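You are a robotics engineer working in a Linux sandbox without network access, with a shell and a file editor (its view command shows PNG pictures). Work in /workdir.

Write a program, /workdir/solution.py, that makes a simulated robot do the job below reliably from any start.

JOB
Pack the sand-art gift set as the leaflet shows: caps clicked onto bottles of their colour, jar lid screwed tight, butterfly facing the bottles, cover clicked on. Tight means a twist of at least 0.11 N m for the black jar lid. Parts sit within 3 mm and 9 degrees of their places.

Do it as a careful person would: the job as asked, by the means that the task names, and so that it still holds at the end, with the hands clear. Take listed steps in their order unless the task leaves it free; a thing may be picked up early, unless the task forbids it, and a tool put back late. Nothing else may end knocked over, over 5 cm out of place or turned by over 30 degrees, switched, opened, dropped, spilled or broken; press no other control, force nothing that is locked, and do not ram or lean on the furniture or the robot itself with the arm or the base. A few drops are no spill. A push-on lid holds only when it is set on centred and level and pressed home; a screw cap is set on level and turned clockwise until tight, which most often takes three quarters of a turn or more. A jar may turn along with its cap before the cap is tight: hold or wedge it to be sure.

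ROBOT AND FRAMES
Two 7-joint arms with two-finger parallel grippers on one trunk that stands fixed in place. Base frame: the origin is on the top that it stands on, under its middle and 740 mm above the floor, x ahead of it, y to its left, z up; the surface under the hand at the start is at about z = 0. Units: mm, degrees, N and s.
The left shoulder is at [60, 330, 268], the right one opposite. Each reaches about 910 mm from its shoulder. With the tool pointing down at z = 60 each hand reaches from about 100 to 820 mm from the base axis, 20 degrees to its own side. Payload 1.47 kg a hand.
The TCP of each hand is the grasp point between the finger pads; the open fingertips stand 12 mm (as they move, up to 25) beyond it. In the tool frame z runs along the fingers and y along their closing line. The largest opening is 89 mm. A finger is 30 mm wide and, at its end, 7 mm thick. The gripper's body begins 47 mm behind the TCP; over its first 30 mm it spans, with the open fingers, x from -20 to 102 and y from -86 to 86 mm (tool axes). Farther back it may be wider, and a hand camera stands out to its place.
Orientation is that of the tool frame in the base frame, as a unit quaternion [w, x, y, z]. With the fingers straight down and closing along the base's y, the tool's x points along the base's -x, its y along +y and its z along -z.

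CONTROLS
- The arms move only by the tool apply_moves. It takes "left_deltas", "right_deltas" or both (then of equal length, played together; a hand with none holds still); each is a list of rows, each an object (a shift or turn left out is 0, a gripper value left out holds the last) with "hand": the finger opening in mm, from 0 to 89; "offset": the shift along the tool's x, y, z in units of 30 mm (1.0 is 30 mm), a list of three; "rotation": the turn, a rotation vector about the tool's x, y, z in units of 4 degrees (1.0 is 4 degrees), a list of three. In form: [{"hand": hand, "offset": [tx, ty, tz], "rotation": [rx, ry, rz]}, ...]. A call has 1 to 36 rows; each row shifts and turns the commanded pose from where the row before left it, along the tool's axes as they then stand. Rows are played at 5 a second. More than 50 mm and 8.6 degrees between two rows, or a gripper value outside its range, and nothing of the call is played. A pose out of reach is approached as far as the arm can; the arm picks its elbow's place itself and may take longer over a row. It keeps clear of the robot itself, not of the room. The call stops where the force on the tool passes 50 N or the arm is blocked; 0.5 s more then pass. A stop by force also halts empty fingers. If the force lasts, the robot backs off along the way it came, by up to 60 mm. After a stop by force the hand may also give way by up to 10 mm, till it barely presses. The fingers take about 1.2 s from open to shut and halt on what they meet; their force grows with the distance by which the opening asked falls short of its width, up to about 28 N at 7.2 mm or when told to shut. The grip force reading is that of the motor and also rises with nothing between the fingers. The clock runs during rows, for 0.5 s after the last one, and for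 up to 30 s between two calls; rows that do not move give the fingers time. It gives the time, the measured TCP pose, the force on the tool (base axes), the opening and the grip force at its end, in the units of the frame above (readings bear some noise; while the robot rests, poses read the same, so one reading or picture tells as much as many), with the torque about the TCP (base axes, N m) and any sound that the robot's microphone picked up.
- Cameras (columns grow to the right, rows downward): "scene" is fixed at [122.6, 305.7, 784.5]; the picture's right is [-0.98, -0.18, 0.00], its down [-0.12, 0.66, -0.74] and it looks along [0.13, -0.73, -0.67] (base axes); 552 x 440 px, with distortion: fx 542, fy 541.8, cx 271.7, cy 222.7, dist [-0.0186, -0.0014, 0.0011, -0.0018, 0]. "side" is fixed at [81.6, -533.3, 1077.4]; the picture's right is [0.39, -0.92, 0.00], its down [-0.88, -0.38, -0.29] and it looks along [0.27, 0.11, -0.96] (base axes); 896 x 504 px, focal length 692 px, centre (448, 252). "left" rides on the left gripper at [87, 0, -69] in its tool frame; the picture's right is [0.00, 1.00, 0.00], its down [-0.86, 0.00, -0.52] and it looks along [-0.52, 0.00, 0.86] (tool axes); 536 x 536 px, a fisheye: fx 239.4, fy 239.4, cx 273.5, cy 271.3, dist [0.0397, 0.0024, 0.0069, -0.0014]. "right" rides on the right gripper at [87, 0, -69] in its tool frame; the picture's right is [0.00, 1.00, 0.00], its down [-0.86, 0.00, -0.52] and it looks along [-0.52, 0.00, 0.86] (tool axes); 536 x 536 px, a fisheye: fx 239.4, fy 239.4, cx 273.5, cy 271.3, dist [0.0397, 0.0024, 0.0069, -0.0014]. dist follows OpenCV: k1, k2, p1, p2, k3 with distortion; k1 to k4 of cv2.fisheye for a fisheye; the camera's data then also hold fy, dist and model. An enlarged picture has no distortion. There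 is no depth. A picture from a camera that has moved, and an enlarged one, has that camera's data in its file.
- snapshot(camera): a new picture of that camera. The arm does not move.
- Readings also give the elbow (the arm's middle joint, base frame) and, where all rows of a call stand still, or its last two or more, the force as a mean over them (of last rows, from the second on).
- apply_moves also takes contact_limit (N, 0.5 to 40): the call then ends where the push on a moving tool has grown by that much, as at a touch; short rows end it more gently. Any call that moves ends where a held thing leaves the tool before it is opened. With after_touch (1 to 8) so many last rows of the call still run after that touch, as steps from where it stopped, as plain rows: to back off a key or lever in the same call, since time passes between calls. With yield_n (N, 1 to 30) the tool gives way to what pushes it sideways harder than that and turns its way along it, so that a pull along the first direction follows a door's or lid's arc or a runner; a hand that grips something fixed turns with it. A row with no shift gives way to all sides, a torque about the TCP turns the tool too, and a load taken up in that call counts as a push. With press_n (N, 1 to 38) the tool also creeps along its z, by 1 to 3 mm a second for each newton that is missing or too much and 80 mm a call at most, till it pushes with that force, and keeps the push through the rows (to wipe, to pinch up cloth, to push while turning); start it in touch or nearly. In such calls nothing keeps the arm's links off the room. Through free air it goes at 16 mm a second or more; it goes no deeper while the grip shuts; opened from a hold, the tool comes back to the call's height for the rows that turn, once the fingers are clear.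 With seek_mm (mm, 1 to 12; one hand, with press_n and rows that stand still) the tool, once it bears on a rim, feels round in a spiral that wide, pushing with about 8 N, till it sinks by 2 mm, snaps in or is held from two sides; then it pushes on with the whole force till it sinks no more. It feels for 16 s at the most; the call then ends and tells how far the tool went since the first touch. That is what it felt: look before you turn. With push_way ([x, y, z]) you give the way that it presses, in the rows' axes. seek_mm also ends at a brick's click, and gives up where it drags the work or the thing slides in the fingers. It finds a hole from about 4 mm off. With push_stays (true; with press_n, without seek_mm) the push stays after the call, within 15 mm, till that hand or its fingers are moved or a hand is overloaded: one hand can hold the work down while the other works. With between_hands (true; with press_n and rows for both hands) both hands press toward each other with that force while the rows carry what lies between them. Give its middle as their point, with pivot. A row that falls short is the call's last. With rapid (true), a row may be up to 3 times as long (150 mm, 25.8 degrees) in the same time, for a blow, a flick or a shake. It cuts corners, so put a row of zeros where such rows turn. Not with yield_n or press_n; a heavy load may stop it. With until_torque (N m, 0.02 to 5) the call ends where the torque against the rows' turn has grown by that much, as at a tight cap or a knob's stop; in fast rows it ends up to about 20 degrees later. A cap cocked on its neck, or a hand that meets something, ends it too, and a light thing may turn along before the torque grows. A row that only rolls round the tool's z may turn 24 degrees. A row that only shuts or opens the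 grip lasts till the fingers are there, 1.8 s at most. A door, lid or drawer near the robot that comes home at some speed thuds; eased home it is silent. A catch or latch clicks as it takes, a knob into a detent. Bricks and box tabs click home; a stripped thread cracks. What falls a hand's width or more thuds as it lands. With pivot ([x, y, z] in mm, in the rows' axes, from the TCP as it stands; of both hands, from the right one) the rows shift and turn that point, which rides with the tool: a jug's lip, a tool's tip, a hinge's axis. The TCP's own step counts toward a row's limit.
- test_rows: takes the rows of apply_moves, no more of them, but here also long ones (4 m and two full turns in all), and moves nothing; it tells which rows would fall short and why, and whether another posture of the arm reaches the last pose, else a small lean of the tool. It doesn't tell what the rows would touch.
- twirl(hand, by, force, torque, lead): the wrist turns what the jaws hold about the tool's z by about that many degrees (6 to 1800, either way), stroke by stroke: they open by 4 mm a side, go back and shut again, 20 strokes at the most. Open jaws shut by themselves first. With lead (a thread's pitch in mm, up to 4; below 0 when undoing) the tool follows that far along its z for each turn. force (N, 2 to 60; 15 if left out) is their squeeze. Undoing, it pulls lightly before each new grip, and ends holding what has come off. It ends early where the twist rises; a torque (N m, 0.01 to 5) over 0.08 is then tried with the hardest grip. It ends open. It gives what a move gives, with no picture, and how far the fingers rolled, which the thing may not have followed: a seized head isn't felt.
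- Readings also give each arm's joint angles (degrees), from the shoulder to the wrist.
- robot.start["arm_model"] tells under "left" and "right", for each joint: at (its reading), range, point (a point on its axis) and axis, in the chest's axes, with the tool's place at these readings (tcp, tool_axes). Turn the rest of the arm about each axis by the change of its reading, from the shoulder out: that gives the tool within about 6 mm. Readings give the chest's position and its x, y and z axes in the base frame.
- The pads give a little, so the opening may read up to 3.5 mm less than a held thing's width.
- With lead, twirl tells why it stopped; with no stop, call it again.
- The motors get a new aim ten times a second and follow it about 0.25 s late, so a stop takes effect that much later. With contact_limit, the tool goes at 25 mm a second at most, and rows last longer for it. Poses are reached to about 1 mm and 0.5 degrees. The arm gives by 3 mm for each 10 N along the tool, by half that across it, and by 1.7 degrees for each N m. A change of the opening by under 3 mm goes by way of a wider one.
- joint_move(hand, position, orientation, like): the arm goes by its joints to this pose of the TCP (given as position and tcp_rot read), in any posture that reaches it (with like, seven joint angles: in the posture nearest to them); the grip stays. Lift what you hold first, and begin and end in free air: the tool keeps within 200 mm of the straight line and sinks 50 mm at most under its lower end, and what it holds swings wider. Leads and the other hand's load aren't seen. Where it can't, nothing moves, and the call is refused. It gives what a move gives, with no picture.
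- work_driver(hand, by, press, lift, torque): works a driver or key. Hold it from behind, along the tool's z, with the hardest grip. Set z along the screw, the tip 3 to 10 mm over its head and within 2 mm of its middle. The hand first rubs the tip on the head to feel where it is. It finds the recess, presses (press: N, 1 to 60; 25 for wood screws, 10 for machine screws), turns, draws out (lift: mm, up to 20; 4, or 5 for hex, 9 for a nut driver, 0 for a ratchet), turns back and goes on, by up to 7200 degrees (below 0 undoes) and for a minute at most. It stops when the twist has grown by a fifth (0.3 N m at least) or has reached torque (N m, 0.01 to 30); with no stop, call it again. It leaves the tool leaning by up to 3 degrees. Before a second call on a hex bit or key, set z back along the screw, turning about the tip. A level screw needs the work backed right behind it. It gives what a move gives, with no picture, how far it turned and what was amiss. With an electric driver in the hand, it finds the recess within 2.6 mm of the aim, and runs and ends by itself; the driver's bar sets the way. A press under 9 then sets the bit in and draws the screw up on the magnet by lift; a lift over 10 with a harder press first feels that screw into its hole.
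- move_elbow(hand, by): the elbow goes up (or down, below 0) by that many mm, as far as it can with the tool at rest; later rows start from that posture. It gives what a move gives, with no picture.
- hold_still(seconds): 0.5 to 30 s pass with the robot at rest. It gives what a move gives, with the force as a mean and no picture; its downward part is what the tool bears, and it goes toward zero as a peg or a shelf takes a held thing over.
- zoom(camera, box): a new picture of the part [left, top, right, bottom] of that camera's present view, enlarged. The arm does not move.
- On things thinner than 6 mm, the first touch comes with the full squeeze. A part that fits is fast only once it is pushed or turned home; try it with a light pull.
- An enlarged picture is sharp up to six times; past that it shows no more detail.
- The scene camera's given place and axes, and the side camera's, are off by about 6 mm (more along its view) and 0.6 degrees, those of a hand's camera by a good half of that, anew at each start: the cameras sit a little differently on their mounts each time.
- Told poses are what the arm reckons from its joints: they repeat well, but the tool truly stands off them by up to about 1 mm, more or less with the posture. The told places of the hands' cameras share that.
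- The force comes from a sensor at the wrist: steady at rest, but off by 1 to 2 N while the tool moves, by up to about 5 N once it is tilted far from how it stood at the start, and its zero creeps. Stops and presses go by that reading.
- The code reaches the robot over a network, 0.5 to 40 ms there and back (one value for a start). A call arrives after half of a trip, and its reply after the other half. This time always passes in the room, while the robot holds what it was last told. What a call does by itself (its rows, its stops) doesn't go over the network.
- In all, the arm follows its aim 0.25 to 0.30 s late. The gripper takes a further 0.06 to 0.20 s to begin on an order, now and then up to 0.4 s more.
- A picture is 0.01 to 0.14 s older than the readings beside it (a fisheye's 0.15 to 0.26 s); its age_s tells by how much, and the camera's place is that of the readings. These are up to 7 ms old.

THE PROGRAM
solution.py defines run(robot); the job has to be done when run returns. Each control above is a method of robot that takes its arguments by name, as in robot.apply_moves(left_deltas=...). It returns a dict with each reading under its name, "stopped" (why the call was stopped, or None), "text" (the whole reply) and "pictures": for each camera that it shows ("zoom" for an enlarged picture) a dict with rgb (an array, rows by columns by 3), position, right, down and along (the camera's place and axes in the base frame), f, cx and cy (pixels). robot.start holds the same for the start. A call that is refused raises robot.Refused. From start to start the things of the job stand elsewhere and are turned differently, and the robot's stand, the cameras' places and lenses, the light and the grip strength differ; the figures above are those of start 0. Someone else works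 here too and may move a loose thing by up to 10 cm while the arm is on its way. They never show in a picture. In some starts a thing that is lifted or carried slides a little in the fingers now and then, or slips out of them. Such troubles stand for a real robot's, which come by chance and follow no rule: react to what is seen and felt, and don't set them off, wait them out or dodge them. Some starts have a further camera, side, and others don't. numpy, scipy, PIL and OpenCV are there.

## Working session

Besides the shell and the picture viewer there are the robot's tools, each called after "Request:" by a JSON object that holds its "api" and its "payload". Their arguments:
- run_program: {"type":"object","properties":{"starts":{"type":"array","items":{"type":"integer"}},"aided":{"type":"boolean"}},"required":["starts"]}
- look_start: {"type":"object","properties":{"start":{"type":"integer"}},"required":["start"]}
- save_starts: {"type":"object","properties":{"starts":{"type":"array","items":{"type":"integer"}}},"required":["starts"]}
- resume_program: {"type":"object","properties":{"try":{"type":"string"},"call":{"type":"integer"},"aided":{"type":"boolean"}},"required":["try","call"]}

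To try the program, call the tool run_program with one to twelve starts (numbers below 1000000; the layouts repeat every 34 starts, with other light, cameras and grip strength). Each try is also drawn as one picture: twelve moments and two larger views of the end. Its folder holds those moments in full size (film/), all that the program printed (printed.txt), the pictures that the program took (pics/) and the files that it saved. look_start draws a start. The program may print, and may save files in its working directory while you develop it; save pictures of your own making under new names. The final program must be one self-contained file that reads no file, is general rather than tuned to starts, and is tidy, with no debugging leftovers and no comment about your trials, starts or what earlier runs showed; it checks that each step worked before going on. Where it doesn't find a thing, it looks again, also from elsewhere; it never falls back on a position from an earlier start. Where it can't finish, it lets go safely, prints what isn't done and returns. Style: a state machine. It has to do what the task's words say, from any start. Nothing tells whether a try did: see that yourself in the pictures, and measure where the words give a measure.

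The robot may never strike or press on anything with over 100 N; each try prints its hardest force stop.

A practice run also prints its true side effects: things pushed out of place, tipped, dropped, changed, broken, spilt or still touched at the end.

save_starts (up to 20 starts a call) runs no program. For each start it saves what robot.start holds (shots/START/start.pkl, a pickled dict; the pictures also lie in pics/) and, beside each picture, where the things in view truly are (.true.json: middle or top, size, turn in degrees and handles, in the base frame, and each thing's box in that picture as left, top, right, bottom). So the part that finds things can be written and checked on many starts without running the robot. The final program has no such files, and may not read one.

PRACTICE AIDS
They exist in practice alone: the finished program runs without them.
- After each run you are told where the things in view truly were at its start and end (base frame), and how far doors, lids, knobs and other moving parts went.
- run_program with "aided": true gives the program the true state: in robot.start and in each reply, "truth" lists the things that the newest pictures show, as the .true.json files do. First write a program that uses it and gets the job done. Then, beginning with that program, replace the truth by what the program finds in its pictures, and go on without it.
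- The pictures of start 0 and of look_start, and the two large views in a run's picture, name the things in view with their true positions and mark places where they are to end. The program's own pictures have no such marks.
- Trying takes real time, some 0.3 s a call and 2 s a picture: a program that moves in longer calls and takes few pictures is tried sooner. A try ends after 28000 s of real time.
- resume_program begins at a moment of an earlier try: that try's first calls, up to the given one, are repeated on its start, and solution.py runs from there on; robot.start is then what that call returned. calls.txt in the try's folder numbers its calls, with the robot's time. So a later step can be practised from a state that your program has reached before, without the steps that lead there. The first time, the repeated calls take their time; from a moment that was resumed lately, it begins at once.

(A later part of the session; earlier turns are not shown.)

```bash
cd /workdir && sed -i '142s/JOINT_HIGH - 4/JOINT_HIGH - 1/' src/20_body.py && sed -i '115s/JOINT_HIGH - 4/JOINT_HIGH - 2/' src/30_motion.py && cat src/00_head.py src/10_geometry.py src/20_body.py src/30_motion.py
```

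```text
"""Packs the sand-art gift set in the leaflet's order."""
from collections import namedtuple
from enum import Enum
from functools import cached_property, lru_cache
from itertools import product

import cv2
import numpy as np
from scipy import ndimage
from scipy.optimize import milp
from scipy.sparse.csgraph import dijkstra
from scipy.spatial.transform import Rotation
# ---------------------------------------------------------------- geometry

X, Y, UP = np.eye(3)
DOWN = np.diag([-1.0, 1.0, -1.0])


def unit(v):
    v = np.asarray(v, float)
    return v / np.maximum(np.linalg.norm(v, axis=-1, keepdims=True), 1e-12)


def spin(axis, degrees):
    """Rotation matrices about coordinate axis 0, 1 or 2, for one angle or an array of them."""
    a = np.radians(np.asarray(degrees, float))
    i, j = (axis + 1) % 3, (axis + 2) % 3
    m = np.zeros(a.shape + (3, 3))
    m[..., axis, axis] = 1
    m[..., i, i] = m[..., j, j] = np.cos(a)
    m[..., j, i] = np.sin(a)
    m[..., i, j] = -np.sin(a)
    return m


def turn(vector):
    """The rotation matrix of a rotation vector in degrees."""
    return Rotation.from_rotvec(vector, degrees=True).as_matrix()


def turn_of(matrix):
    return Rotation.from_matrix(matrix).as_rotvec(degrees=True)


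def angle_between(a, b):
    return np.degrees(np.arccos(np.clip(np.sum(unit(a) * unit(b), -1), -1, 1)))


def shortest_turn(a, b):
    """The smallest rotation that takes direction a to direction b."""
    return turn(unit(np.cross(a, b)) * angle_between(a, b))


def frame_along(axis):
    """A rotation whose third column is the axis."""
    side = unit(np.cross(axis, X if abs(axis[0]) < 0.8 else Y))
    return np.column_stack([side, np.cross(axis, side), axis])


def heading(degrees):
    return spin(2, degrees)[..., 0]


def tool_axes(yaw, pitch=0.0):
    """Fingers down, turned by yaw; a positive pitch raises the camera's side."""
    return spin(2, yaw) @ DOWN @ spin(1, pitch)


class Pose:
    """A place and an orientation."""

    def __init__(self, p, R=np.eye(3)):
        self.p, self.R = np.array(p, float), np.array(R, float)

    def __matmul__(self, other):
        return Pose(self.at(other.p), self.R @ other.R)

    def __add__(self, shift):
        return Pose(self.p + shift, self.R)

    def at(self, points):
        return self.p + np.asarray(points, float) @ self.R.T

    def local(self, points):
        return (np.asarray(points, float) - self.p) @ self.R

    def inverse(self):
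        return Pose(-self.p @ self.R, self.R.T)

    @property
    def axis(self):
        return self.R[:, 2]

    @property
    def tilt(self):
        return float(angle_between(self.axis, UP))


class Solid:
    """An obstacle: a box, or a cylinder about its z axis."""

    def __init__(self, pose, low, high, is_round=False):
        low, high = np.array(low, float), np.array(high, float)
        self.pose = Pose(pose.at((low + high) / 2), pose.R)
        self.half, self.is_round = (high - low) / 2, is_round
        self.extent = np.abs(pose.R) @ self.half

    @classmethod
    def cylinder(cls, pose, radius, z0, z1):
        return cls(pose, (-radius, -radius, z0), (radius, radius, z1), True)

    def distance(self, points):
        q = np.abs(self.pose.local(points))
        if self.is_round:
            d = np.stack([np.hypot(q[..., 0], q[..., 1]), q[..., 2]], -1) - self.half[1:]
        else:
            d = q - self.half
        return np.sqrt(np.sum(np.maximum(d, 0) ** 2, -1)) + np.minimum(d.max(-1), 0)

    def hides(self, eye, points):
        """For which points the line of sight from the eye passes through the solid."""
        start = self.pose.local(eye)
        way = self.pose.local(points) - start + 1e-9
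        ends = np.stack([(-self.half - start) / way, (self.half - start) / way])
        enter, leave = ends.min(0).max(-1), ends.max(0).min(-1)
        if self.is_round:
            a, b = np.sum(way[..., :2] ** 2, -1), way[..., :2] @ start[:2]
            root = np.sqrt(np.maximum(b * b - a * (start[:2] @ start[:2] - self.half[0] ** 2), 0))
            enter, leave = np.maximum(enter, (-b - root) / a), np.minimum(leave, (-b + root) / a)
        return (enter < leave) & (leave > 0) & (enter < 0.995)


class Ball:
    """A round obstacle."""

    def __init__(self, centre, radius):
        self.pose, self.radius, self.extent = Pose(centre), radius, np.full(3, radius)

    def distance(self, points):
        return np.linalg.norm(points - self.pose.p, axis=-1) - self.radius


def clearance(centres, radii, solids, enough=45.0):
    """The least gap between each set of balls (the last but one axis) and the solids, up to enough."""
    gap = np.full(centres.shape[:-2], enough)
    sets, radii = centres.reshape((-1,) + centres.shape[-2:]), np.broadcast_to(radii, centres.shape[-2])
    low, high = sets.min(0) - radii[:, None] - enough, sets.max(0) + radii[:, None] + enough
    places, extents = np.reshape([(solid.pose.p, solid.extent) for solid in solids], (-1, 2, 1, 3)).swapaxes(0, 1)
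    for solid, near in zip(solids, np.all((low < places + extents) & (high > places - extents), -1)):
        if near.any():
            gap = np.minimum(gap, (solid.distance(centres[..., near, :]) - radii[near]).min(-1))
    return gap
# ---------------------------------------------------------------- the robot's body

SHOULDERS = {"left": np.array([60.0, 330.0, 268.0]), "right": np.array([60.0, -330.0, 268.0])}
JOINT_SIGNS = {"left": np.array([-1, 1, -1, 1, -1, 1, -1]), "right": np.ones(7)}
JOINT_LOW = np.array([-175, -116, -175, -3, -175, -95, -175])
JOINT_HIGH = np.array([175, 118, 175, 181, 175, 178, 175])
LINK_OFFSETS = np.array([(0, 0, 0), (0, 0, 0), (0, 0, 293), (52.5, 0, 0), (-77.5, 0, 342.5),
                         (0, 0, 0), (-76, 0, 97), (0, 0, 150)], float)
LINK_CAPSULES = [  # link, the path of its middle line, radius
    (1, [(0, 0, 0), (0, 82, 0), (0, 82, 105), (0, 0, 105)], 53),
    (1, [(0, 0, 140), (0, 0, 220)], 46),
    (2, [(0, 0, -55), (0, 0, -18), (52, 8, 0), (52, -40, 0)], 47),
    (3, [(0, -80, 0), (-77, -78, 85), (-77, 0, 85)], 46),
    (3, [(-77, 0, 120), (-77, 0, 180)], 41),
    (4, [(0, -12, -140), (0, -56, -80), (0, -56, -35)], 36),
    (5, [(0, -54, 0), (0, 16, 0)], 40),
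    (5, [(-38, 0, 0), (-76, 0, 0), (-76, 0, 85)], 43),
]
COLUMNS = {side: [Ball(shoulder * [1, 1, 0] + (x, 0, z), radius) for x, z, radius in (  # what the arms stand on
    (21, 27, 58), (12, 68, 66), (3, 143, 63), (0, 189, 58), (0, 261, 58), (-60, 25, 48))]
    for side, shoulder in SHOULDERS.items()}
TRUNK = [Solid(Pose((0, 0, 0)), (-120, -50, 0), (80, 50, 190)), Solid(Pose((0, 0, 0)), (-160, -35, 0), (0, 35, 950))]
FULLY_OPEN = 89.0
CAMERA_MOUNT = Pose((86.7, 0, -69.3), spin(1, -31.1) @ spin(2, 90))


def link_balls():
    balls = []
    for link, path, radius in LINK_CAPSULES:
        path = np.array(path, float)
        balls.append((link, *path[0], radius))
        for a, b in zip(path, path[1:]):
            steps = int(np.ceil(np.linalg.norm(b - a) / 42))
            balls += [(link, *(a + (b - a) * (k + 1) / steps), radius) for k in range(steps)]
    balls = np.array(balls)
    return balls[:, 0].astype(int), balls[:, 1:4], balls[:, 4]


BALL_LINKS, BALL_CENTRES, BALL_RADII = link_balls()


def fingertip(width):
    """How far the fingertips stand beyond the TCP at this opening."""
    return np.sqrt(55 ** 2 - (width / 2 - 9) ** 2) - 30


def knuckle_at(width):
    return np.array([0, np.interp(width, [0, 25, 50, 89], [43, 54, 65, 78]),
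                     np.interp(width, [0, 25, 50, 89], [-42, -48, -54, -68])])


def hand_balls(width):
    """Balls (x, y, z, radius) that cover the gripper closely, in the tool frame."""
    tip, half, knuckle = fingertip(width), width / 2, knuckle_at(width)
    pin = np.array([0, half + 9, tip - 47])
    finger = [(x, half + 3.5, tip - z, 3.5) for x in (-12, -4, 4, 12) for z in (3.3, 11, 20, 34)]
    finger += [(x, half + y, tip - 0.3, 0.3) for x in (-14.7, 14.7) for y in (0.3, 6.7)]
    finger += [(x, half + 7, tip - z, 6) for x in (-3, 3) for z in (16, 30)]
    finger += [(*(pin + x * X), 10) for x in (-5, 5)] + [(*(pin + knuckle) / 2, 10), (*knuckle, 11)]
    side = finger + [(x, y, -55, 10) for x in (-11, 21) for y in (14, 42)]
    side += [(4, 22, -88, 31), (0, 12, -125, 38), (-46, 7, -91, 12), (-46, 7, -110, 12)]
    middle = [(0, 0, -160, 39), (0, -42, -165, 12), (91, 0, -82, 21), (68, 0, -101, 9), (50, 0, -112, 9)]
    side = np.array(side, float)
    return np.vstack([side, side * [1, -1, 1, 1], middle])


@lru_cache(maxsize=None)
def guard_balls(width):
    """The coarser balls that the robot keeps clear of its own body."""
    tip, half = fingertip(width), width / 2
    side = np.array([(0, half - 3, tip - 16, 26), (0, half + 11, tip - 40, 21), (*knuckle_at(width), 13), (7, 19, -86, 46)])
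    return np.vstack([side, side * [1, -1, 1, 1], (93, 0, -85, 22), (-42, 0, -100, 16), (0, 0, -150, 42)])


def hand_solids(tool, width):
    """Boxes that cover what the hand's camera sees of the hand."""
    tip, half = fingertip(width), width / 2
    boxes = [((-20, -95, -140), (36, 95, -44))]
    for side in (-1, 1):
        for x, y0, y1, z0, z1 in ((17, half - 1, half + 9, tip - 44, tip + 2),
                                  (11, half, half + 16, tip - 44, tip - 8),
                                  (17, max(half - 20, 0), half + 45, -50, tip - 38)):
            boxes.append(((-x, min(side * y0, side * y1), z0), (x, max(side * y0, side * y1), z1)))
    return [Solid(tool, *box) for box in boxes]


def link_frames(side, q):
    """Origins and axes of the seven links and the tool, for rows of joint angles."""
    q = np.atleast_2d(q) * JOINT_SIGNS[side]
    p, R = np.tile(SHOULDERS[side], (len(q), 1)), np.tile(np.eye(3), (len(q), 1, 1))
    origins, axes = [], []
    for i, offset in enumerate(LINK_OFFSETS):
        p = p + R @ offset
        R = R @ (spin(2, 180) if i == 7 else spin(2 - i % 2, q[:, i]))
        origins.append(p)
        axes.append(R)
    return np.stack(origins, 1), np.stack(axes, 1)


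def tool_pose(side, q):
    origins, axes = link_frames(side, q)
    return Pose(origins[0, 7], axes[0, 7])


def body_balls(side, q, carried):
    """Centres of the arm's balls, and of the balls that ride with the tool."""
    origins, axes = link_frames(side, q)
    centres = BALL_CENTRES * [1, JOINT_SIGNS[side][0], 1]
    arm = origins[:, BALL_LINKS] + np.einsum("nbij,bj->nbi", axes[:, BALL_LINKS], centres)
    hand = origins[:, 7, None] + carried[:, :3] @ axes[:, 7].transpose(0, 2, 1)
    return arm, hand


def postures(side, pose, step=4.0):
    """The joint angles that put the tool at the pose, sampled over the last joint."""
    q7 = np.arange(-170.0, 171.0, step)
    R6 = pose.R @ spin(2, 180 - q7)
    wrist = pose.at(-LINK_OFFSETS[7]) - R6 @ LINK_OFFSETS[6] - SHOULDERS[side]
    upper, fore = LINK_OFFSETS[2] + LINK_OFFSETS[3], LINK_OFFSETS[4]
    cosine = (np.sum(wrist ** 2, 1) - upper @ upper - fore @ fore) / (
        2 * np.linalg.norm(upper) * np.linalg.norm(fore))
    u = unit(wrist)
    ux, uz = np.sum(u * R6[..., 0], 1), np.sum(u * R6[..., 2], 1)
    found = []
    with np.errstate(invalid="ignore", divide="ignore"):
        q4 = np.degrees(np.arccos(cosine) + np.arctan2(upper[0], upper[2]) - np.arctan2(fore[0], fore[2]))
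        v = unit(spin(1, -q4) @ upper + fore)
        for flip in (1, -1):
            q6 = -np.degrees(np.arctan2(ux, uz) + flip * np.arccos(v[:, 2] / np.hypot(ux, uz)))
            R5 = R6 @ spin(1, -q6)
            z = R5[..., 2]
            x = (u - v[:, 2:] * z) / v[:, :1]
            R4 = np.stack([x, np.cross(z, x), z], -1)
            q5 = np.degrees(np.arctan2(np.sum(R4[..., 1] * R5[..., 0], 1), np.sum(x * R5[..., 0], 1)))
            R3 = R4 @ spin(1, -q4)
            for s in (1, -1):
                q1, q2, q3 = np.degrees([np.arctan2(s * R3[:, 1, 2], s * R3[:, 0, 2]),
                                         s * np.arccos(R3[:, 2, 2]),
                                         np.arctan2(s * R3[:, 2, 1], -s * R3[:, 2, 0])])
                found.append(np.column_stack([q1, q2, q3, q4, q5, (q6 + 180) % 360 - 180, q7]))
    q = np.vstack(found) * JOINT_SIGNS[side]
    return q[np.all((q > JOINT_LOW + 4) & (q < JOINT_HIGH - 1), 1)]


def follow(side, q, pose, steps=3):
    """Where rows of joint angles end up when the tool goes to a nearby pose with the least motion."""
    q = np.array(q, float, ndmin=2)
    for k in range(steps + 2):
        origins, axes = link_frames(side, q)
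        spins = np.stack([axes[:, i, :, 2 - i % 2] for i in range(7)], 1) * JOINT_SIGNS[side][:, None]
        jacobian = np.concatenate([np.cross(spins, origins[:, 7:] - origins[:, :7]) / 300, spins], 2)
        error = np.hstack([(pose.p - origins[:, 7]) / 300,
                           np.radians(turn_of(pose.R @ axes[:, 7].transpose(0, 2, 1)))])
        gram = jacobian.transpose(0, 2, 1) @ jacobian + 1e-4 * np.eye(6)
        change = (jacobian @ np.linalg.solve(gram, error[..., None]))[..., 0]
        q += np.degrees(change) / max(steps - k, 1)
    return q


def self_gap(side, arm, hand, radii):
    """The least gap between parts of one arm that can meet."""
    def between(a, ra, b, rb):
        square = np.sum(a * a, 2)[:, :, None] + np.sum(b * b, 2)[:, None] - 2 * a @ b.transpose(0, 2, 1)
        return (np.sqrt(np.maximum(square, 0)) - ra[:, None] - rb).min((1, 2))

    near, fore, far = BALL_LINKS <= 1, (BALL_LINKS == 3) | (BALL_LINKS == 4), BALL_LINKS >= 4
    outer, outer_radii = np.concatenate([arm[:, far], hand], 1), np.append(BALL_RADII[far], radii)
    return np.min([clearance(outer, outer_radii, COLUMNS[side]),
                   between(outer, outer_radii, arm[:, near], BALL_RADII[near]),
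                   between(hand, radii, arm[:, fore], BALL_RADII[fore])], 0)
# ---------------------------------------------------------------- planning and moving


class Trouble(Exception):
    """A step did not work."""


class NoWay(Trouble):
    """The arm cannot get to where it was sent."""


class Space:
    """The room that one arm has, with a given opening and load."""

    def __init__(self, arm, solids, width, load=()):
        self.arm, self.side, self.solids = arm, arm.side, solids
        self.carried, self.guard = (np.vstack([balls(width), np.reshape(load, (-1, 4))])
                                    for balls in (hand_balls, guard_balls))

    def hand_gap(self, poses):
        p, R = np.array([o.p for o in poses]), np.array([o.R for o in poses])
        centres = p[:, None] + self.carried[:, :3] @ R.transpose(0, 2, 1)
        return clearance(centres, self.carried[:, 3], self.solids)

    def link_gap(self, q):
        """What the links have to spare, for rows of joint angles."""
        arm, hand = body_balls(self.side, q, self.guard)
        return np.minimum(clearance(arm, BALL_RADII + LINK_MARGINS, self.solids),
                          self_gap(self.side, arm, hand, self.guard[:, 3]) - self.arm.self_margin)

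    def gaps(self, q):
        hand = body_balls(self.side, q, self.carried)[1]
        return self.link_gap(q), clearance(hand, self.carried[:, 3], self.solids)

    def best_posture(self, pose, near, onward=()):
        """A posture for the pose from which straight moves also reach the onward poses, and its cost."""
        q = postures(self.side, pose)
        costs = 0.25 * joint_distance(q, near) + np.linalg.norm((q - q.clip(EASY_LOW, EASY_HIGH)) * STRAIN, axis=1)
        costs += sum(3 * np.maximum(40 - joint_distance(q, other), 0) for other in self.arm.shunned)
        best = (None, np.inf)
        for batch in np.split(np.argsort(costs)[:48], (6, 20)):
            if not len(batch) or costs[batch[0]] >= best[1]:
                break
            end, spare = q[batch], self.link_gap(q[batch])
            for goal in onward:
                if np.any(spare > 0):
                    end = follow(self.side, end, goal)
                    inside = np.all((end > JOINT_LOW + 2) & (end < JOINT_HIGH - 1), 1)
                    inside &= np.linalg.norm(link_frames(self.side, end)[0][:, 7] - goal.p, axis=1) < 1
                    spare = np.where(inside, np.minimum(spare, self.link_gap(end)), -1)
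            total = np.where(spare > 0, costs[batch] + 2 * np.maximum(20 - spare, 0), np.inf)
            best = min(best, (q[batch[np.argmin(total)]], total.min()), key=lambda pair: pair[1])
        return best

    def route(self, start, goal, hub):
        """Postures that lead from start to goal along free straight lines in joint space.

        Detours rise and draw toward the hub. Away from both ends, the hand keeps a wide berth if it can.
        """
        ends = np.array([start, goal])
        tight = np.minimum(np.array(self.gaps(ends)) - 1, [[0], [TRAVEL_MARGIN]])

        def tolls(q):
            apart = np.maximum(np.abs(q[:, None] - ends).max(2) - 5, 0)
            links, hand = self.gaps(q)
            free = ((links > np.minimum((tight[0] + 0.3 * apart).min(1), 0))
                    & (hand > np.minimum((tight[1] + 0.3 * apart).min(1), TRAVEL_MARGIN)))
            wanted = np.minimum((tight[1] + 0.8 * apart).min(1), BERTH)
            return np.where(free, np.maximum(wanted - hand, 0), np.inf)

        def line_toll(a, b):
            q = joint_line(a, b)
            return tolls(q).sum() if np.isfinite(tolls(q[::5])).all() else np.inf

        def is_free(q):
            return np.isfinite(tolls(q)) & (np.linalg.norm(link_frames(self.side, q)[0][:, 7] - hub, axis=1) < farthest)

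        if line_toll(start, goal) < 10:
            return [goal]
        farthest = np.linalg.norm(link_frames(self.side, ends)[0][:, 7] - hub, axis=1).max(initial=300) + 40
        for stops, scatter in ((3, 0), (8, 15)):
            seeds = np.linspace(start, goal, stops)
            seeds = np.vstack([ends, seeds + self.arm.dice.normal(0, scatter, seeds.shape) / JOINT_WEIGHTS])
            nodes = detours(self.side, seeds[2:] if scatter == 0 else seeds, hub)
            path = cheapest_path(np.vstack([ends, nodes[tolls(nodes) < 12]]), line_toll)
            if path:
                return path
        paths = [grope(ends, is_free, self.arm.dice) for _ in range(3)]
        paths = [cheapest_path(np.vstack([ends, *path[1:-1]]), line_toll) or path[1:] for path in paths]
        return min(paths, key=lambda path: joint_distance(np.array([start, *path[:-1]]), np.array(path)).sum())


LINK_MARGINS = np.array([10, 10, 26, 26, 14, 12])[BALL_LINKS]  # wide at the elbow, which the robot places itself
TRAVEL_MARGIN, BERTH, SELF_MARGINS = 16.0, 42.0, (5.0, 2.0, -1.0)
JOINT_WEIGHTS = np.array([1, 1, 1, 1, 0.7, 0.7, 0.35])
GIVE = np.array([0.15, 0.15, 0.3])  # mm for each newton on the tool
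EASY_LOW, EASY_HIGH = np.array([(-70, -60, -25, 0, -25, 35, -150), (70, 60, 25, 168, 25, 120, 150)])
STRAIN = np.array([1, 1, 1, 3, 1, 3, 1])  # what a degree outside the easy range costs


def joint_distance(a, b):
    return np.linalg.norm((a - b) * JOINT_WEIGHTS, axis=-1)


def joint_line(a, b):
    return np.linspace(a, b, int(np.abs(b - a).max() / 1.5) + 2)


def detours(side, q, hub):
    """Postures with the tool higher, or nearer to the hub, than in these, and the wrist well bent."""
    pulls, lifts = np.array(list(product((0, 0.2, 0.5, 1), (0, 40, 90, 160))) * len(q)).T[..., None]
    least_bend, q = min(q[:2, 5].min() - 3, 20), np.repeat(q, len(lifts) // len(q), 0)
    origins, axes = link_frames(side, q)
    q = follow(side, q, Pose(origins[:, 7] + pulls * (hub - origins[:, 7]) + lifts * UP, axes[:, 7]), 6)
    return q[np.all((q > JOINT_LOW + 4) & (q < JOINT_HIGH - 2), 1) & (q[:, 5] > least_bend)]


def cheapest_path(nodes, line_toll):
    """The nodes that lead from the first to the second. Only promising lines are asked for their toll."""
    def shortest(lengths):
        onward, path = dijkstra(lengths, indices=1, return_predecessors=True)[1], [0]
        while onward[path[-1]] >= 0:
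            path.append(onward[path[-1]])
        return list(zip(path, path[1:]))

    lengths = joint_distance(nodes[:, None], nodes) + 15
    known = np.zeros(lengths.shape, bool)
    for _ in range(250):
        untried = [line for line in shortest(np.where(known, lengths, 1.2 * lengths)) if not known[line]]
        for i, j in untried:
            lengths[i, j] = lengths[j, i] = lengths[i, j] + line_toll(nodes[i], nodes[j])
            known[i, j] = known[j, i] = True
        if not untried:
            break
    return [nodes[j] for _, j in shortest(np.where(known, lengths, np.inf))]


def grope(ends, is_free, dice):
    """A way between two postures for when there is no plain one: a tree of random steps grows from each."""
    def extend(tree, aim):
        branch = tree[np.argmin(joint_distance(np.array([branch[-1] for branch in tree]), aim))]
        q = joint_line(branch[-1], aim)
        reach = np.cumprod(is_free(q[:12])).sum()
        reach = np.cumprod(is_free(q)).sum() if reach == 12 else reach
        if reach == len(q) or reach > 4:
            tree.append([*branch, aim if reach == len(q) else q[reach - 3]])
        return reach == len(q)

    trees = [[[end]] for end in ends]
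    for k in range(4000):
        own, other = trees[k % 2], trees[1 - k % 2]
        step = dice.normal(0, dice.choice([6, 20]), 7) / JOINT_WEIGHTS
        size = len(own)
        extend(own, np.clip(own[dice.integers(size)][-1] + step, JOINT_LOW + 5, JOINT_HIGH - 5))
        if len(own) > size and extend(other, own[-1][-1]):
            return trees[0][-1] + trees[1][-1][-2::-1]
    raise NoWay("no free way for the arm")


class Arm:
    """One arm: its latest readings, its moves, and the postures in which a step has just gone wrong."""

    def __init__(self, robot, side):
        self.robot, self.side = robot, side
        self.mount_error, self.sounds = np.zeros(6), ""
        self.shunned, self.self_margin, self.dice = [], SELF_MARGINS[0], np.random.default_rng(0)
        self.read(robot.start)
        self.aim = self.perch = self.pose  # the perch is where the last way through free air ended
        self.goal, self.free_force = self.q, self.force
        self.first_view = self.view_in(robot.start, side)

    def read(self, reply):
        def value(name):
            return np.array(reply[f"{self.side}_{name}"], float)

        self.pose = Pose(value("position"), Rotation.from_quat(np.roll(value("tcp_rot"), -1)).as_matrix())
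        self.force, self.torque, self.q = value("contact_force"), value("torque"), value("joint angles")
        self.width, self.squeeze = float(value("gripper_width")), float(value("grip_force"))
        self.stopped, self.text = reply.get("stopped"), reply["text"]
        self.sounds += str(reply.get("heard") or "")

    def solids(self):
        """Cylinders that cover the arm as it stands."""
        centres = body_balls(self.side, self.q, np.zeros((1, 4)))[0][0]
        return ([Solid.cylinder(Pose(p), r, -r, r) for p, r in zip(centres[::2], BALL_RADII[::2] + 12)]
                + [Solid.cylinder(self.pose, 112, -170, 30),
                   Solid.cylinder(Pose(SHOULDERS[self.side]), 64, -SHOULDERS[self.side][2], 0)])

    def rows_to(self, goal, step):
        """Rows that take the commanded pose straight to the goal."""
        shift, twist = goal.p - self.aim.p, turn_of(self.aim.R.T @ goal.R)
        n = int(max(1, np.ceil(np.linalg.norm(shift) / step), np.ceil(np.linalg.norm(twist) / 8)))
        return [{"offset": (shift @ self.aim.R @ turn(twist * k / n) / n / 30).tolist(),
                 "rotation": (twist / n / 4).tolist()} for k in range(n)]

    def play(self, rows, **options):
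        self.read(self.robot.apply_moves(**{self.side + "_deltas": rows}, **options))

    def line(self, goal, step=25.0, **options):
        """Moves the tool straight to the goal. Tells whether it got there without a stop."""
        rows = self.rows_to(goal, step)
        for k in range(0, len(rows), 36):
            self.play(rows[k:k + 36], **options)
            if self.stopped or "out of reach" in self.text:
                self.aim = self.pose
                return False
        self.aim = goal
        return True

    def place(self, goal):
        """Moves the tool to the goal, and makes up for what it falls short."""
        if not self.line(goal, contact_limit=10):
            raise Trouble("the hand was stopped in free air")
        miss = goal.p - self.pose.p
        if np.linalg.norm(miss) > 0.25:
            self.line(goal + miss)
            self.aim = goal

    def lower(self, goal, force, step=3.0):
        """Lowers the tool toward the goal till it meets this force. Tells how far short it stopped."""
        self.line(goal, step, contact_limit=force)
        return self.pose.p[2] - goal.p[2]

    def press(self, push, rows=({},) * 5, **options):
        """Keeps up this push, in base axes, while the rows are played."""
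        self.play(list(rows), press_n=float(np.linalg.norm(push)), push_way=(unit(push) @ self.pose.R).tolist(), **options)

    def ease(self):
        """Takes the push off after a press."""
        self.play([{"offset": ((self.force - self.free_force) @ self.pose.R * GIVE / 30).tolist()}])
        self.aim = self.pose

    def tare(self):
        """Takes the force at rest as zero, and listens anew."""
        self.rest()
        self.free_force, self.sounds = self.force, ""

    def heard_click(self):
        return "snap" in self.sounds or "click" in self.sounds

    def grip(self, width):
        self.play([{"hand": float(np.clip(width, 0, FULLY_OPEN))}])

    def rest(self, seconds=0.5):
        self.read(self.robot.hold_still(seconds=seconds))

    def view_in(self, reply, name):
        return View(reply["pictures"][name], self.pose.p, self.width, self.mount_error)

    def snapshot(self):
        return self.view_in(self.robot.snapshot(camera=self.side), self.side)

    def zoom(self, target, radius):
        """An enlarged view of a ball round the target."""
        lens, local = self.first_view, camera_on(self.pose, self.mount_error).local(target)
        half = np.clip(lens.focal[0] * radius / np.linalg.norm(local), 45, 150)
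        middle = np.clip(lens.project(lens.pose.at(local)), half + 1, len(lens.rgb) - half - 1)
        box = np.round(np.append(middle - half, middle + half)).astype(int).tolist()
        return self.view_in(self.robot.zoom(camera=self.side, box=box), "zoom")

    def travel(self, goal, space, hub):
        """Takes the arm to a posture through free air."""
        self.goal = goal
        for _ in range(4):
            if all(self.hop_to(q) for q in space.route(self.q, goal, hub)):
                return
        raise NoWay("the arm does not get there")

    def hop_to(self, goal):
        """Goes straight in joint space, in shorter hops where long ones are refused. Tells whether it got there."""
        start, length = self.q, np.max(np.abs(goal - self.q) * JOINT_WEIGHTS)
        if length < 55 and self.joint_move(goal):
            if self.stopped:
                self.joint_move(start)
                raise Trouble("the arm was stopped on its way")
            return joint_distance(self.q, goal) < 40
        stops = np.linspace(start, goal, max(int(length / 45), 1) + 2)[1:]
        return length >= 6 and all(self.hop_to(q) for q in stops)

    def joint_move(self, q):
        """Tells whether the robot took the order."""
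        pose = tool_pose(self.side, q)
        try:
            self.read(self.robot.joint_move(hand=self.side, position=pose.p.tolist(), like=q.tolist(),
                                            orientation=np.roll(Rotation.from_matrix(pose.R).as_quat(), 1).tolist()))
        except self.robot.Refused:
            return False
        self.aim = self.perch = self.pose if self.stopped else pose
        return True
```

```bash
cd /workdir && cat src/80_job.py
```

```text
# ---------------------------------------------------------------- the job

State = Enum("State", "FIND_TRAY CALIBRATE SURVEY CHOOSE AUDIT INSPECT PLAN APPROACH TAKE CARRY SET_DOWN INSERT "
                      "CLICK RELEASE SCREW CHECK RECOVER FINISH DONE")
PARKED = np.array([-45, -10, 0, 110, 0, 80, -135.0])
MOST_TRIES, MOST_TROUBLES = 10, 8
ENTRY_DEPTH = {CAP: 9, LID: 8}  # how far a part goes down over its host; the others go into the tray
LOOSE_HEIGHT = {CAP: 3, LID: 4, COVER: 3}  # how far it stands above its seat till it is fastened
IN_ITS_HOLE = 5  # a part this near its seat and down at its height is centred by the hole itself
NUDGES = np.array(list(product((0, 1, -1), (0, 1.5, -1.5), [0])))  # where the card is tried round its slot
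CLICK_FORCES = {CAP: (14, 19), COVER: (14, 22, 30, 38)}
TIGHTENING_TWISTS = (0.21, 0.19, 0.19, 0.17, 0.16, 0.15, 0.14)
FROM_ABOVE = Hold(Pose((0, 0, fingertip(40.4) + 1.5), DOWN).inverse(), 40.4, 0)


class Job:
    """The state machine. Each state is a method that does one step, checks it and names the next state."""

    def __init__(self, robot):
        self.robot, self.arm, self.idle_arm = robot, Arm(robot, "right"), Arm(robot, "left")
        self.parts, self.world, self.scout = gift_set(), None, None
        self.part = self.move = self.hold = None
        self.state, self.troubles, self.audited = State.FIND_TRAY, 0, False

    def run(self):
        while self.state is not State.DONE:
            note("state", self.part, None, state=self.state.name)
            try:
                self.state = getattr(self, self.state.name.lower())()
            except (Trouble, self.robot.Refused) as trouble:
                print(f"{self.state.name}, {self.part.name if self.part else 'start'}: {trouble}")
                self.troubles += 1
                self.state = (State.DONE if self.state is State.FINISH else
                              State.RECOVER if self.troubles < MOST_TROUBLES else State.FINISH)
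        left = [part.name for part in self.parts if not part.packed]
        print("Not done: " + ", ".join(left) if left else "The gift set is packed.")

    # ---- getting to know the place

    def find_tray(self):
        views = [self.arm.first_view, self.idle_arm.first_view]
        for shift in (-120, -120, 360, None):
            score, tray = max(map(spot_tray, views), key=lambda pair: pair[0])
            note("tray", None, tray, score=score)
            if score > 0.45:
                self.world = World(Room(tray), self.parts, self.arm, self.idle_arm)
                self.scout = Scout(self.world)
                return State.CALIBRATE
            if shift:
                self.idle_arm.line(self.idle_arm.aim + shift * Y, contact_limit=8)
                self.idle_arm.rest()
                views = [self.idle_arm.snapshot()]
        print("The tray is nowhere to be seen.")
        return State.DONE

    def calibrate(self):
        """Parks the idle arm, and measures the tray's place and how the camera sits on the working hand."""
        World(self.world.room, self.parts, self.idle_arm, self.arm).go_to(PARKED)
        self.arm.grip(0)
        views = self.scout.tray_views(TRAY_LOOKOUTS)
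        mount_error, tray, share = calibrate(views, spot_tray(views[1])[1])
        note("calibrated", None, tray, share=share, error=mount_error)
        if share < 0.4:
            raise Trouble("the tray's holes do not show clearly")
        self.arm.mount_error, self.world.room = mount_error, Room(tray)
        return State.SURVEY

    def survey(self):
        self.arm.grip(0)
        for _ in range(3):
            self.scout.survey()
            note("survey", None, None, parts=self.parts)
            if all(part.pose for part in self.parts):
                break
        return State.CHOOSE

    def choose(self):
        part = next((part for part in self.parts if not part.packed), None)
        if part is not self.part:
            self.part, self.troubles, self.arm.shunned = part, 0, []
        if part is None or part.tries >= MOST_TRIES:
            return State.FINISH
        if part.pose is None:
            raise Trouble("not found")
        return State.AUDIT if part.shape is COVER and not self.audited else State.INSPECT

    def audit(self):
        """Makes sure that everything is still in its place before the cover goes on."""
        missing = self.scout.gone([part for part in self.parts if part.packed], self.scout.tray_views(TRAY_LOOKOUTS[:3]))
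        for part in missing:
            part.packed = False
        self.audited = True
        return State.CHOOSE

    # ---- taking a part

    def inspect(self):
        part = self.part
        part.tries += 1
        if not self.scout.inspect(part):
            raise Trouble("not where it was seen")
        sideways, above, turned = self.world.off_seat(part)
        if part.fastened and part.shape in CLICK_FORCES and sideways < 8 and above < 8:
            return self.packed()
        if sideways < IN_ITS_HOLE and turned < 7 and above < LOOSE_HEIGHT.get(part.shape, 0) + 2.5:
            if part.shape not in LOOSE_HEIGHT or part.fastened and above < 1.5:
                return self.packed()
            if part.shape is LID:
                return State.SCREW
        return State.PLAN

    def plan(self):
        """Chooses a move, and looks closely at the parts that the hand will pass narrowly."""
        for _ in self.parts:
            self.move = self.world.plan(self.part)
            doubtful = self.world.doubtful(self.part, self.move)
            note("plan", self.part, None, move=self.move, doubtful=doubtful and doubtful.name)
            if doubtful is None:
                break
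            if not self.scout.inspect(doubtful):
                raise Trouble(f"the {doubtful.name} is not where it was seen")
        if self.move is None:
            raise Trouble("no way to take it")
        return State.APPROACH

    def approach(self):
        """Goes to just above the part, and makes sure that it and its neighbours have not been moved."""
        part, take = self.part, self.move.take
        self.arm.grip(take.opening)
        self.world.go_to(take.posture)
        pose = self.scout.refit(part, SLIGHTLY)
        if pose is None:
            raise Trouble("no longer there")
        near = [other for other in self.parts if other.pose and other is not part and not other.packed
                and np.linalg.norm(other.middle - part.middle) < 220]
        for other in self.scout.gone(near, [self.arm.snapshot()]) if near and self.troubles < 3 else ():
            raise Trouble(f"the {other.name} is no longer there")
        self.move = self.move._replace(take=take._replace(tool=pose @ part.pose.inverse() @ take.tool))
        part.move_to(pose, exact=True)
        return State.TAKE

    def take(self):
        take = self.move.take
        self.grasp(take.tool, self.move.hold)
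        self.hold = self.move.hold
        self.arm.line(take.tool + take.lift * UP, 12)
        self.check_hold()
        return State.CARRY

    def grasp(self, tool, hold):
        self.arm.place(tool + 36 * UP)
        if self.arm.lower(tool, 7, step=5) > 2.5:
            raise Trouble("the fingers met something on their way down")
        self.arm.grip(0)
        self.arm.rest()
        note("grasp", self.part, tool @ hold.pose, width=self.arm.width, wanted=hold.width, force=self.arm.force)
        if not -4 < self.arm.width - hold.width < 3 or self.arm.width < 2:
            self.arm.grip(hold.width + SPARE_OPENINGS[1])
            raise Trouble("the fingers did not close on it")

    def is_held(self):
        return self.hold is not None and self.arm.width > max(self.hold.width - 5, 2)

    def check_hold(self):
        self.arm.rest()
        if not self.is_held():
            raise Trouble("it slipped out of the fingers")

    # ---- putting it down

    def look_at_hold(self):
        """Measures how the part sits in the fingers, in a view that also shows what is below it."""
        self.check_hold()
        middle = (self.arm.pose @ self.hold.pose).at(self.part.shape.middle)
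        view = self.arm.zoom(middle - 10 * UP, self.part.shape.size + 28)
        hold = self.scout.in_hand(self.part, self.hold, view)
        if hold is None and self.move.seats:
            raise Trouble("it does not show between the fingers")
        self.hold = hold or self.hold
        return view

    def put_pose(self):
        return self.move.put.part @ self.hold.pose.inverse()

    def carry(self):
        self.world.go_to(self.move.put.posture, self.part, self.hold)
        self.look_at_hold()
        change = self.move.put.tool.inverse() @ self.put_pose()
        if np.linalg.norm(change.p) > 5 or np.linalg.norm(turn_of(change.R)) > 5:
            print(f"The {self.part.name} has slid in the fingers.")
            self.move = self.world.plan_put(self.part, self.hold, self.move.seats)
            return State.CARRY
        return State.INSERT if self.move.seats else State.SET_DOWN

    def set_down(self):
        """Lowers the part till it touches. The first time that this comes early, another place is tried."""
        part, tool = self.part, self.put_pose()
        self.arm.place(tool + 36 * UP)
        if self.arm.lower(tool + -5 * UP, 3, step=2) > 17 and not self.world.unknown:
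            self.world.unknown.append(Solid.cylinder(Pose(self.move.put.part.p * [1, 1, 0]), 15, 0, 25))
            raise Trouble("something is in the way")
        pose = self.move.put.part
        if pose.tilt <= part.shape.lean + 1:
            pose = Pose(np.append(pose.p[:2], self.world.room.floor(pose.p)), shortest_turn(pose.axis, UP) @ pose.R)
        part.move_to(pose)
        part.staged = True
        return State.RELEASE

    def insert(self):
        """Lines the part up just above its seat and lowers it in; feels for the way in if it bears on the rim."""
        part, arm = self.part, self.arm
        depth = ENTRY_DEPTH.get(part.shape, TRAY_TOP - WELL_FLOOR)
        allowed = LOOSE_HEIGHT.get(part.shape, 1) + 2.5
        hover, on_rim = (depth + 7) * UP, max(allowed, depth - 7)
        arm.place(self.put_pose() + hover)
        view = self.look_at_hold()
        tool = self.put_pose() + self.scout.seat_shift(part, self.hold, view)
        for nudge in NUDGES[:None if part.shape is CARD else 1] @ self.world.room.tray.R.T:
            arm.place(tool + nudge + hover)
            arm.tare()
            short = arm.lower(tool + nudge + -4 * UP, 6, step=2.5) - 4
            note("insert", part, arm.pose @ self.hold.pose, short=short, force=arm.force - arm.free_force, sounds=arm.sounds)
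            if short < on_rim:
                break
        if short > allowed and not arm.heard_click():
            arm.press(-10 * UP, seek_mm=4)
            short = arm.pose.p[2] - tool.p[2]
            note("seek", part, arm.pose @ self.hold.pose, short=short, text=arm.stopped)
            arm.ease()
        self.check_hold()
        if short > on_rim and not arm.heard_click():
            raise Trouble("it does not go in")
        part.move_to(self.move.put.part + LOOSE_HEIGHT[LID] * (part.shape is LID) * UP, exact=True)
        return State.CLICK if part.shape in CLICK_FORCES else State.RELEASE

    def click(self):
        """Presses a cap or the cover home, harder till it is heard to click."""
        for force in CLICK_FORCES[self.part.shape]:
            self.arm.press(-force * UP)
            note("click", self.part, self.arm.pose @ self.hold.pose, force=self.arm.force - self.arm.free_force, sounds=self.arm.sounds)
            self.part.fastened = self.arm.heard_click()
            if self.part.fastened:
                break
        self.arm.ease()
        return State.RELEASE

    def release(self):
        self.let_go(self.move.put)
        if not self.move.seats:
            return State.CHOOSE
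        return State.SCREW if self.part.shape is LID else State.CHECK

    def let_go(self, station):
        self.arm.grip(station.opening)
        self.hold = None
        if self.arm.width < station.opening - 3:
            self.arm.rest()
        if not self.arm.line(self.arm.aim + station.lift * UP, 15):
            raise Trouble("the hand does not come free")

    def screw(self):
        """Turns the lid on in strokes. The hand presses the jar down, and for the last ones wedges it in its well."""
        lid, arm = self.part, self.arm
        station = self.world.home(lid).best_station(FROM_ABOVE)
        if station is None:
            raise Trouble("no room to turn it")
        arm.grip(station.opening)
        self.world.go_to(station.posture)
        pose = self.scout.refit(lid, SLIGHTLY)
        if pose is None:
            raise Trouble("it is not on the jar")
        arm.tare()
        grip = Pose(pose.p, spin(2, arm.q[6] + 75) @ station.part.R) @ FROM_ABOVE.pose.inverse()
        self.grasp(grip, FROM_ABOVE)
        lowest = self.world.seat(lid).p[2] - pose.p[2]
        for strokes in range(6):
            if self.stroke(grip + max(-1.2 * strokes, lowest) * UP, -10 * UP, 0.07, 10):
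                break
        across = grip.R @ heading(110)
        wedge = 15 * (across * np.sign(across @ (self.world.room.tray.p - grip.p)) - UP)
        lid.fastened = any(self.stroke(grip + lowest * UP, wedge, twist, 4) for twist in TIGHTENING_TWISTS)
        lid.move_to(self.world.seat(lid), exact=True)
        self.let_go(station)
        return State.CHECK

    def stroke(self, grip, push, twist, speed):
        """Takes the lid anew and turns it. Tells whether the twist was reached, with the fingers still on it."""
        arm = self.arm
        if np.linalg.norm(turn_of(grip.R.T @ arm.pose.R)) + np.linalg.norm(grip.p - arm.pose.p) > 2:
            arm.grip(FROM_ABOVE.width + SPARE_OPENINGS[0])
            arm.aim = arm.pose
            arm.line(grip)
            arm.grip(0)
        arm.press(push, [{}] * 6 + [{"rotation": [0, 0, speed / 4]}] * 15, until_torque=twist)
        reached = "torque" in str(arm.stopped) and arm.pose.p[2] > grip.p[2] - 13
        note("stroke", None, None, press=push, until=twist, turned=turn_of(grip.R.T @ arm.pose.R)[2], twist=arm.torque[2], force=arm.force, dz=arm.pose.p - grip.p, q7=arm.q[6], reached=reached)
        arm.ease()
        return reached

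    def check(self):
        """Looks whether the part sits at its seat. In doubt, it is inspected from all sides."""
        part = self.part
        pose = self.scout.refit(part, IN_SEAT)
        if pose is None or pose is part.pose or part.shape in LOOSE_HEIGHT and not part.fastened:
            return State.INSPECT
        part.move_to(pose, exact=True)
        sideways, above, turned = self.world.off_seat(part)
        return self.packed() if sideways < IN_ITS_HOLE and abs(above) < 1.5 and turned < 6 else State.INSPECT

    def packed(self):
        part = self.part
        part.move_to(self.world.seat(part), exact=True)
        part.packed = True
        note("packed", part, part.pose)
        return State.CHOOSE

    # ---- when something goes wrong, and the end

    def recover(self):
        """Backs away upward. What is still in the hand is put down, and then everything is looked at again."""
        self.arm.shunned.append(self.arm.goal)
        self.arm.line(self.arm.aim + (self.arm.perch.p - self.arm.aim.p) * UP, 8, contact_limit=10)
        if self.is_held():
            self.move = self.world.plan_put(self.part, self.hold, False)
            return State.CARRY
        self.hold = None
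        return State.SURVEY if self.arm.mount_error.any() else State.CALIBRATE

    def finish(self):
        """Lets go of whatever is in the hand, low down, and takes the hand clear."""
        if self.is_held():
            self.arm.lower(self.arm.aim + -self.arm.aim.p[2] * UP, 4)
            self.arm.grip(self.hold.width + SPARE_OPENINGS[0])
            self.arm.line(self.arm.aim + 60 * UP)
        self.scout.go_to_lookout(*LOOKOUTS[3])
        return State.DONE


def run(robot):
    Job(robot).run()
```

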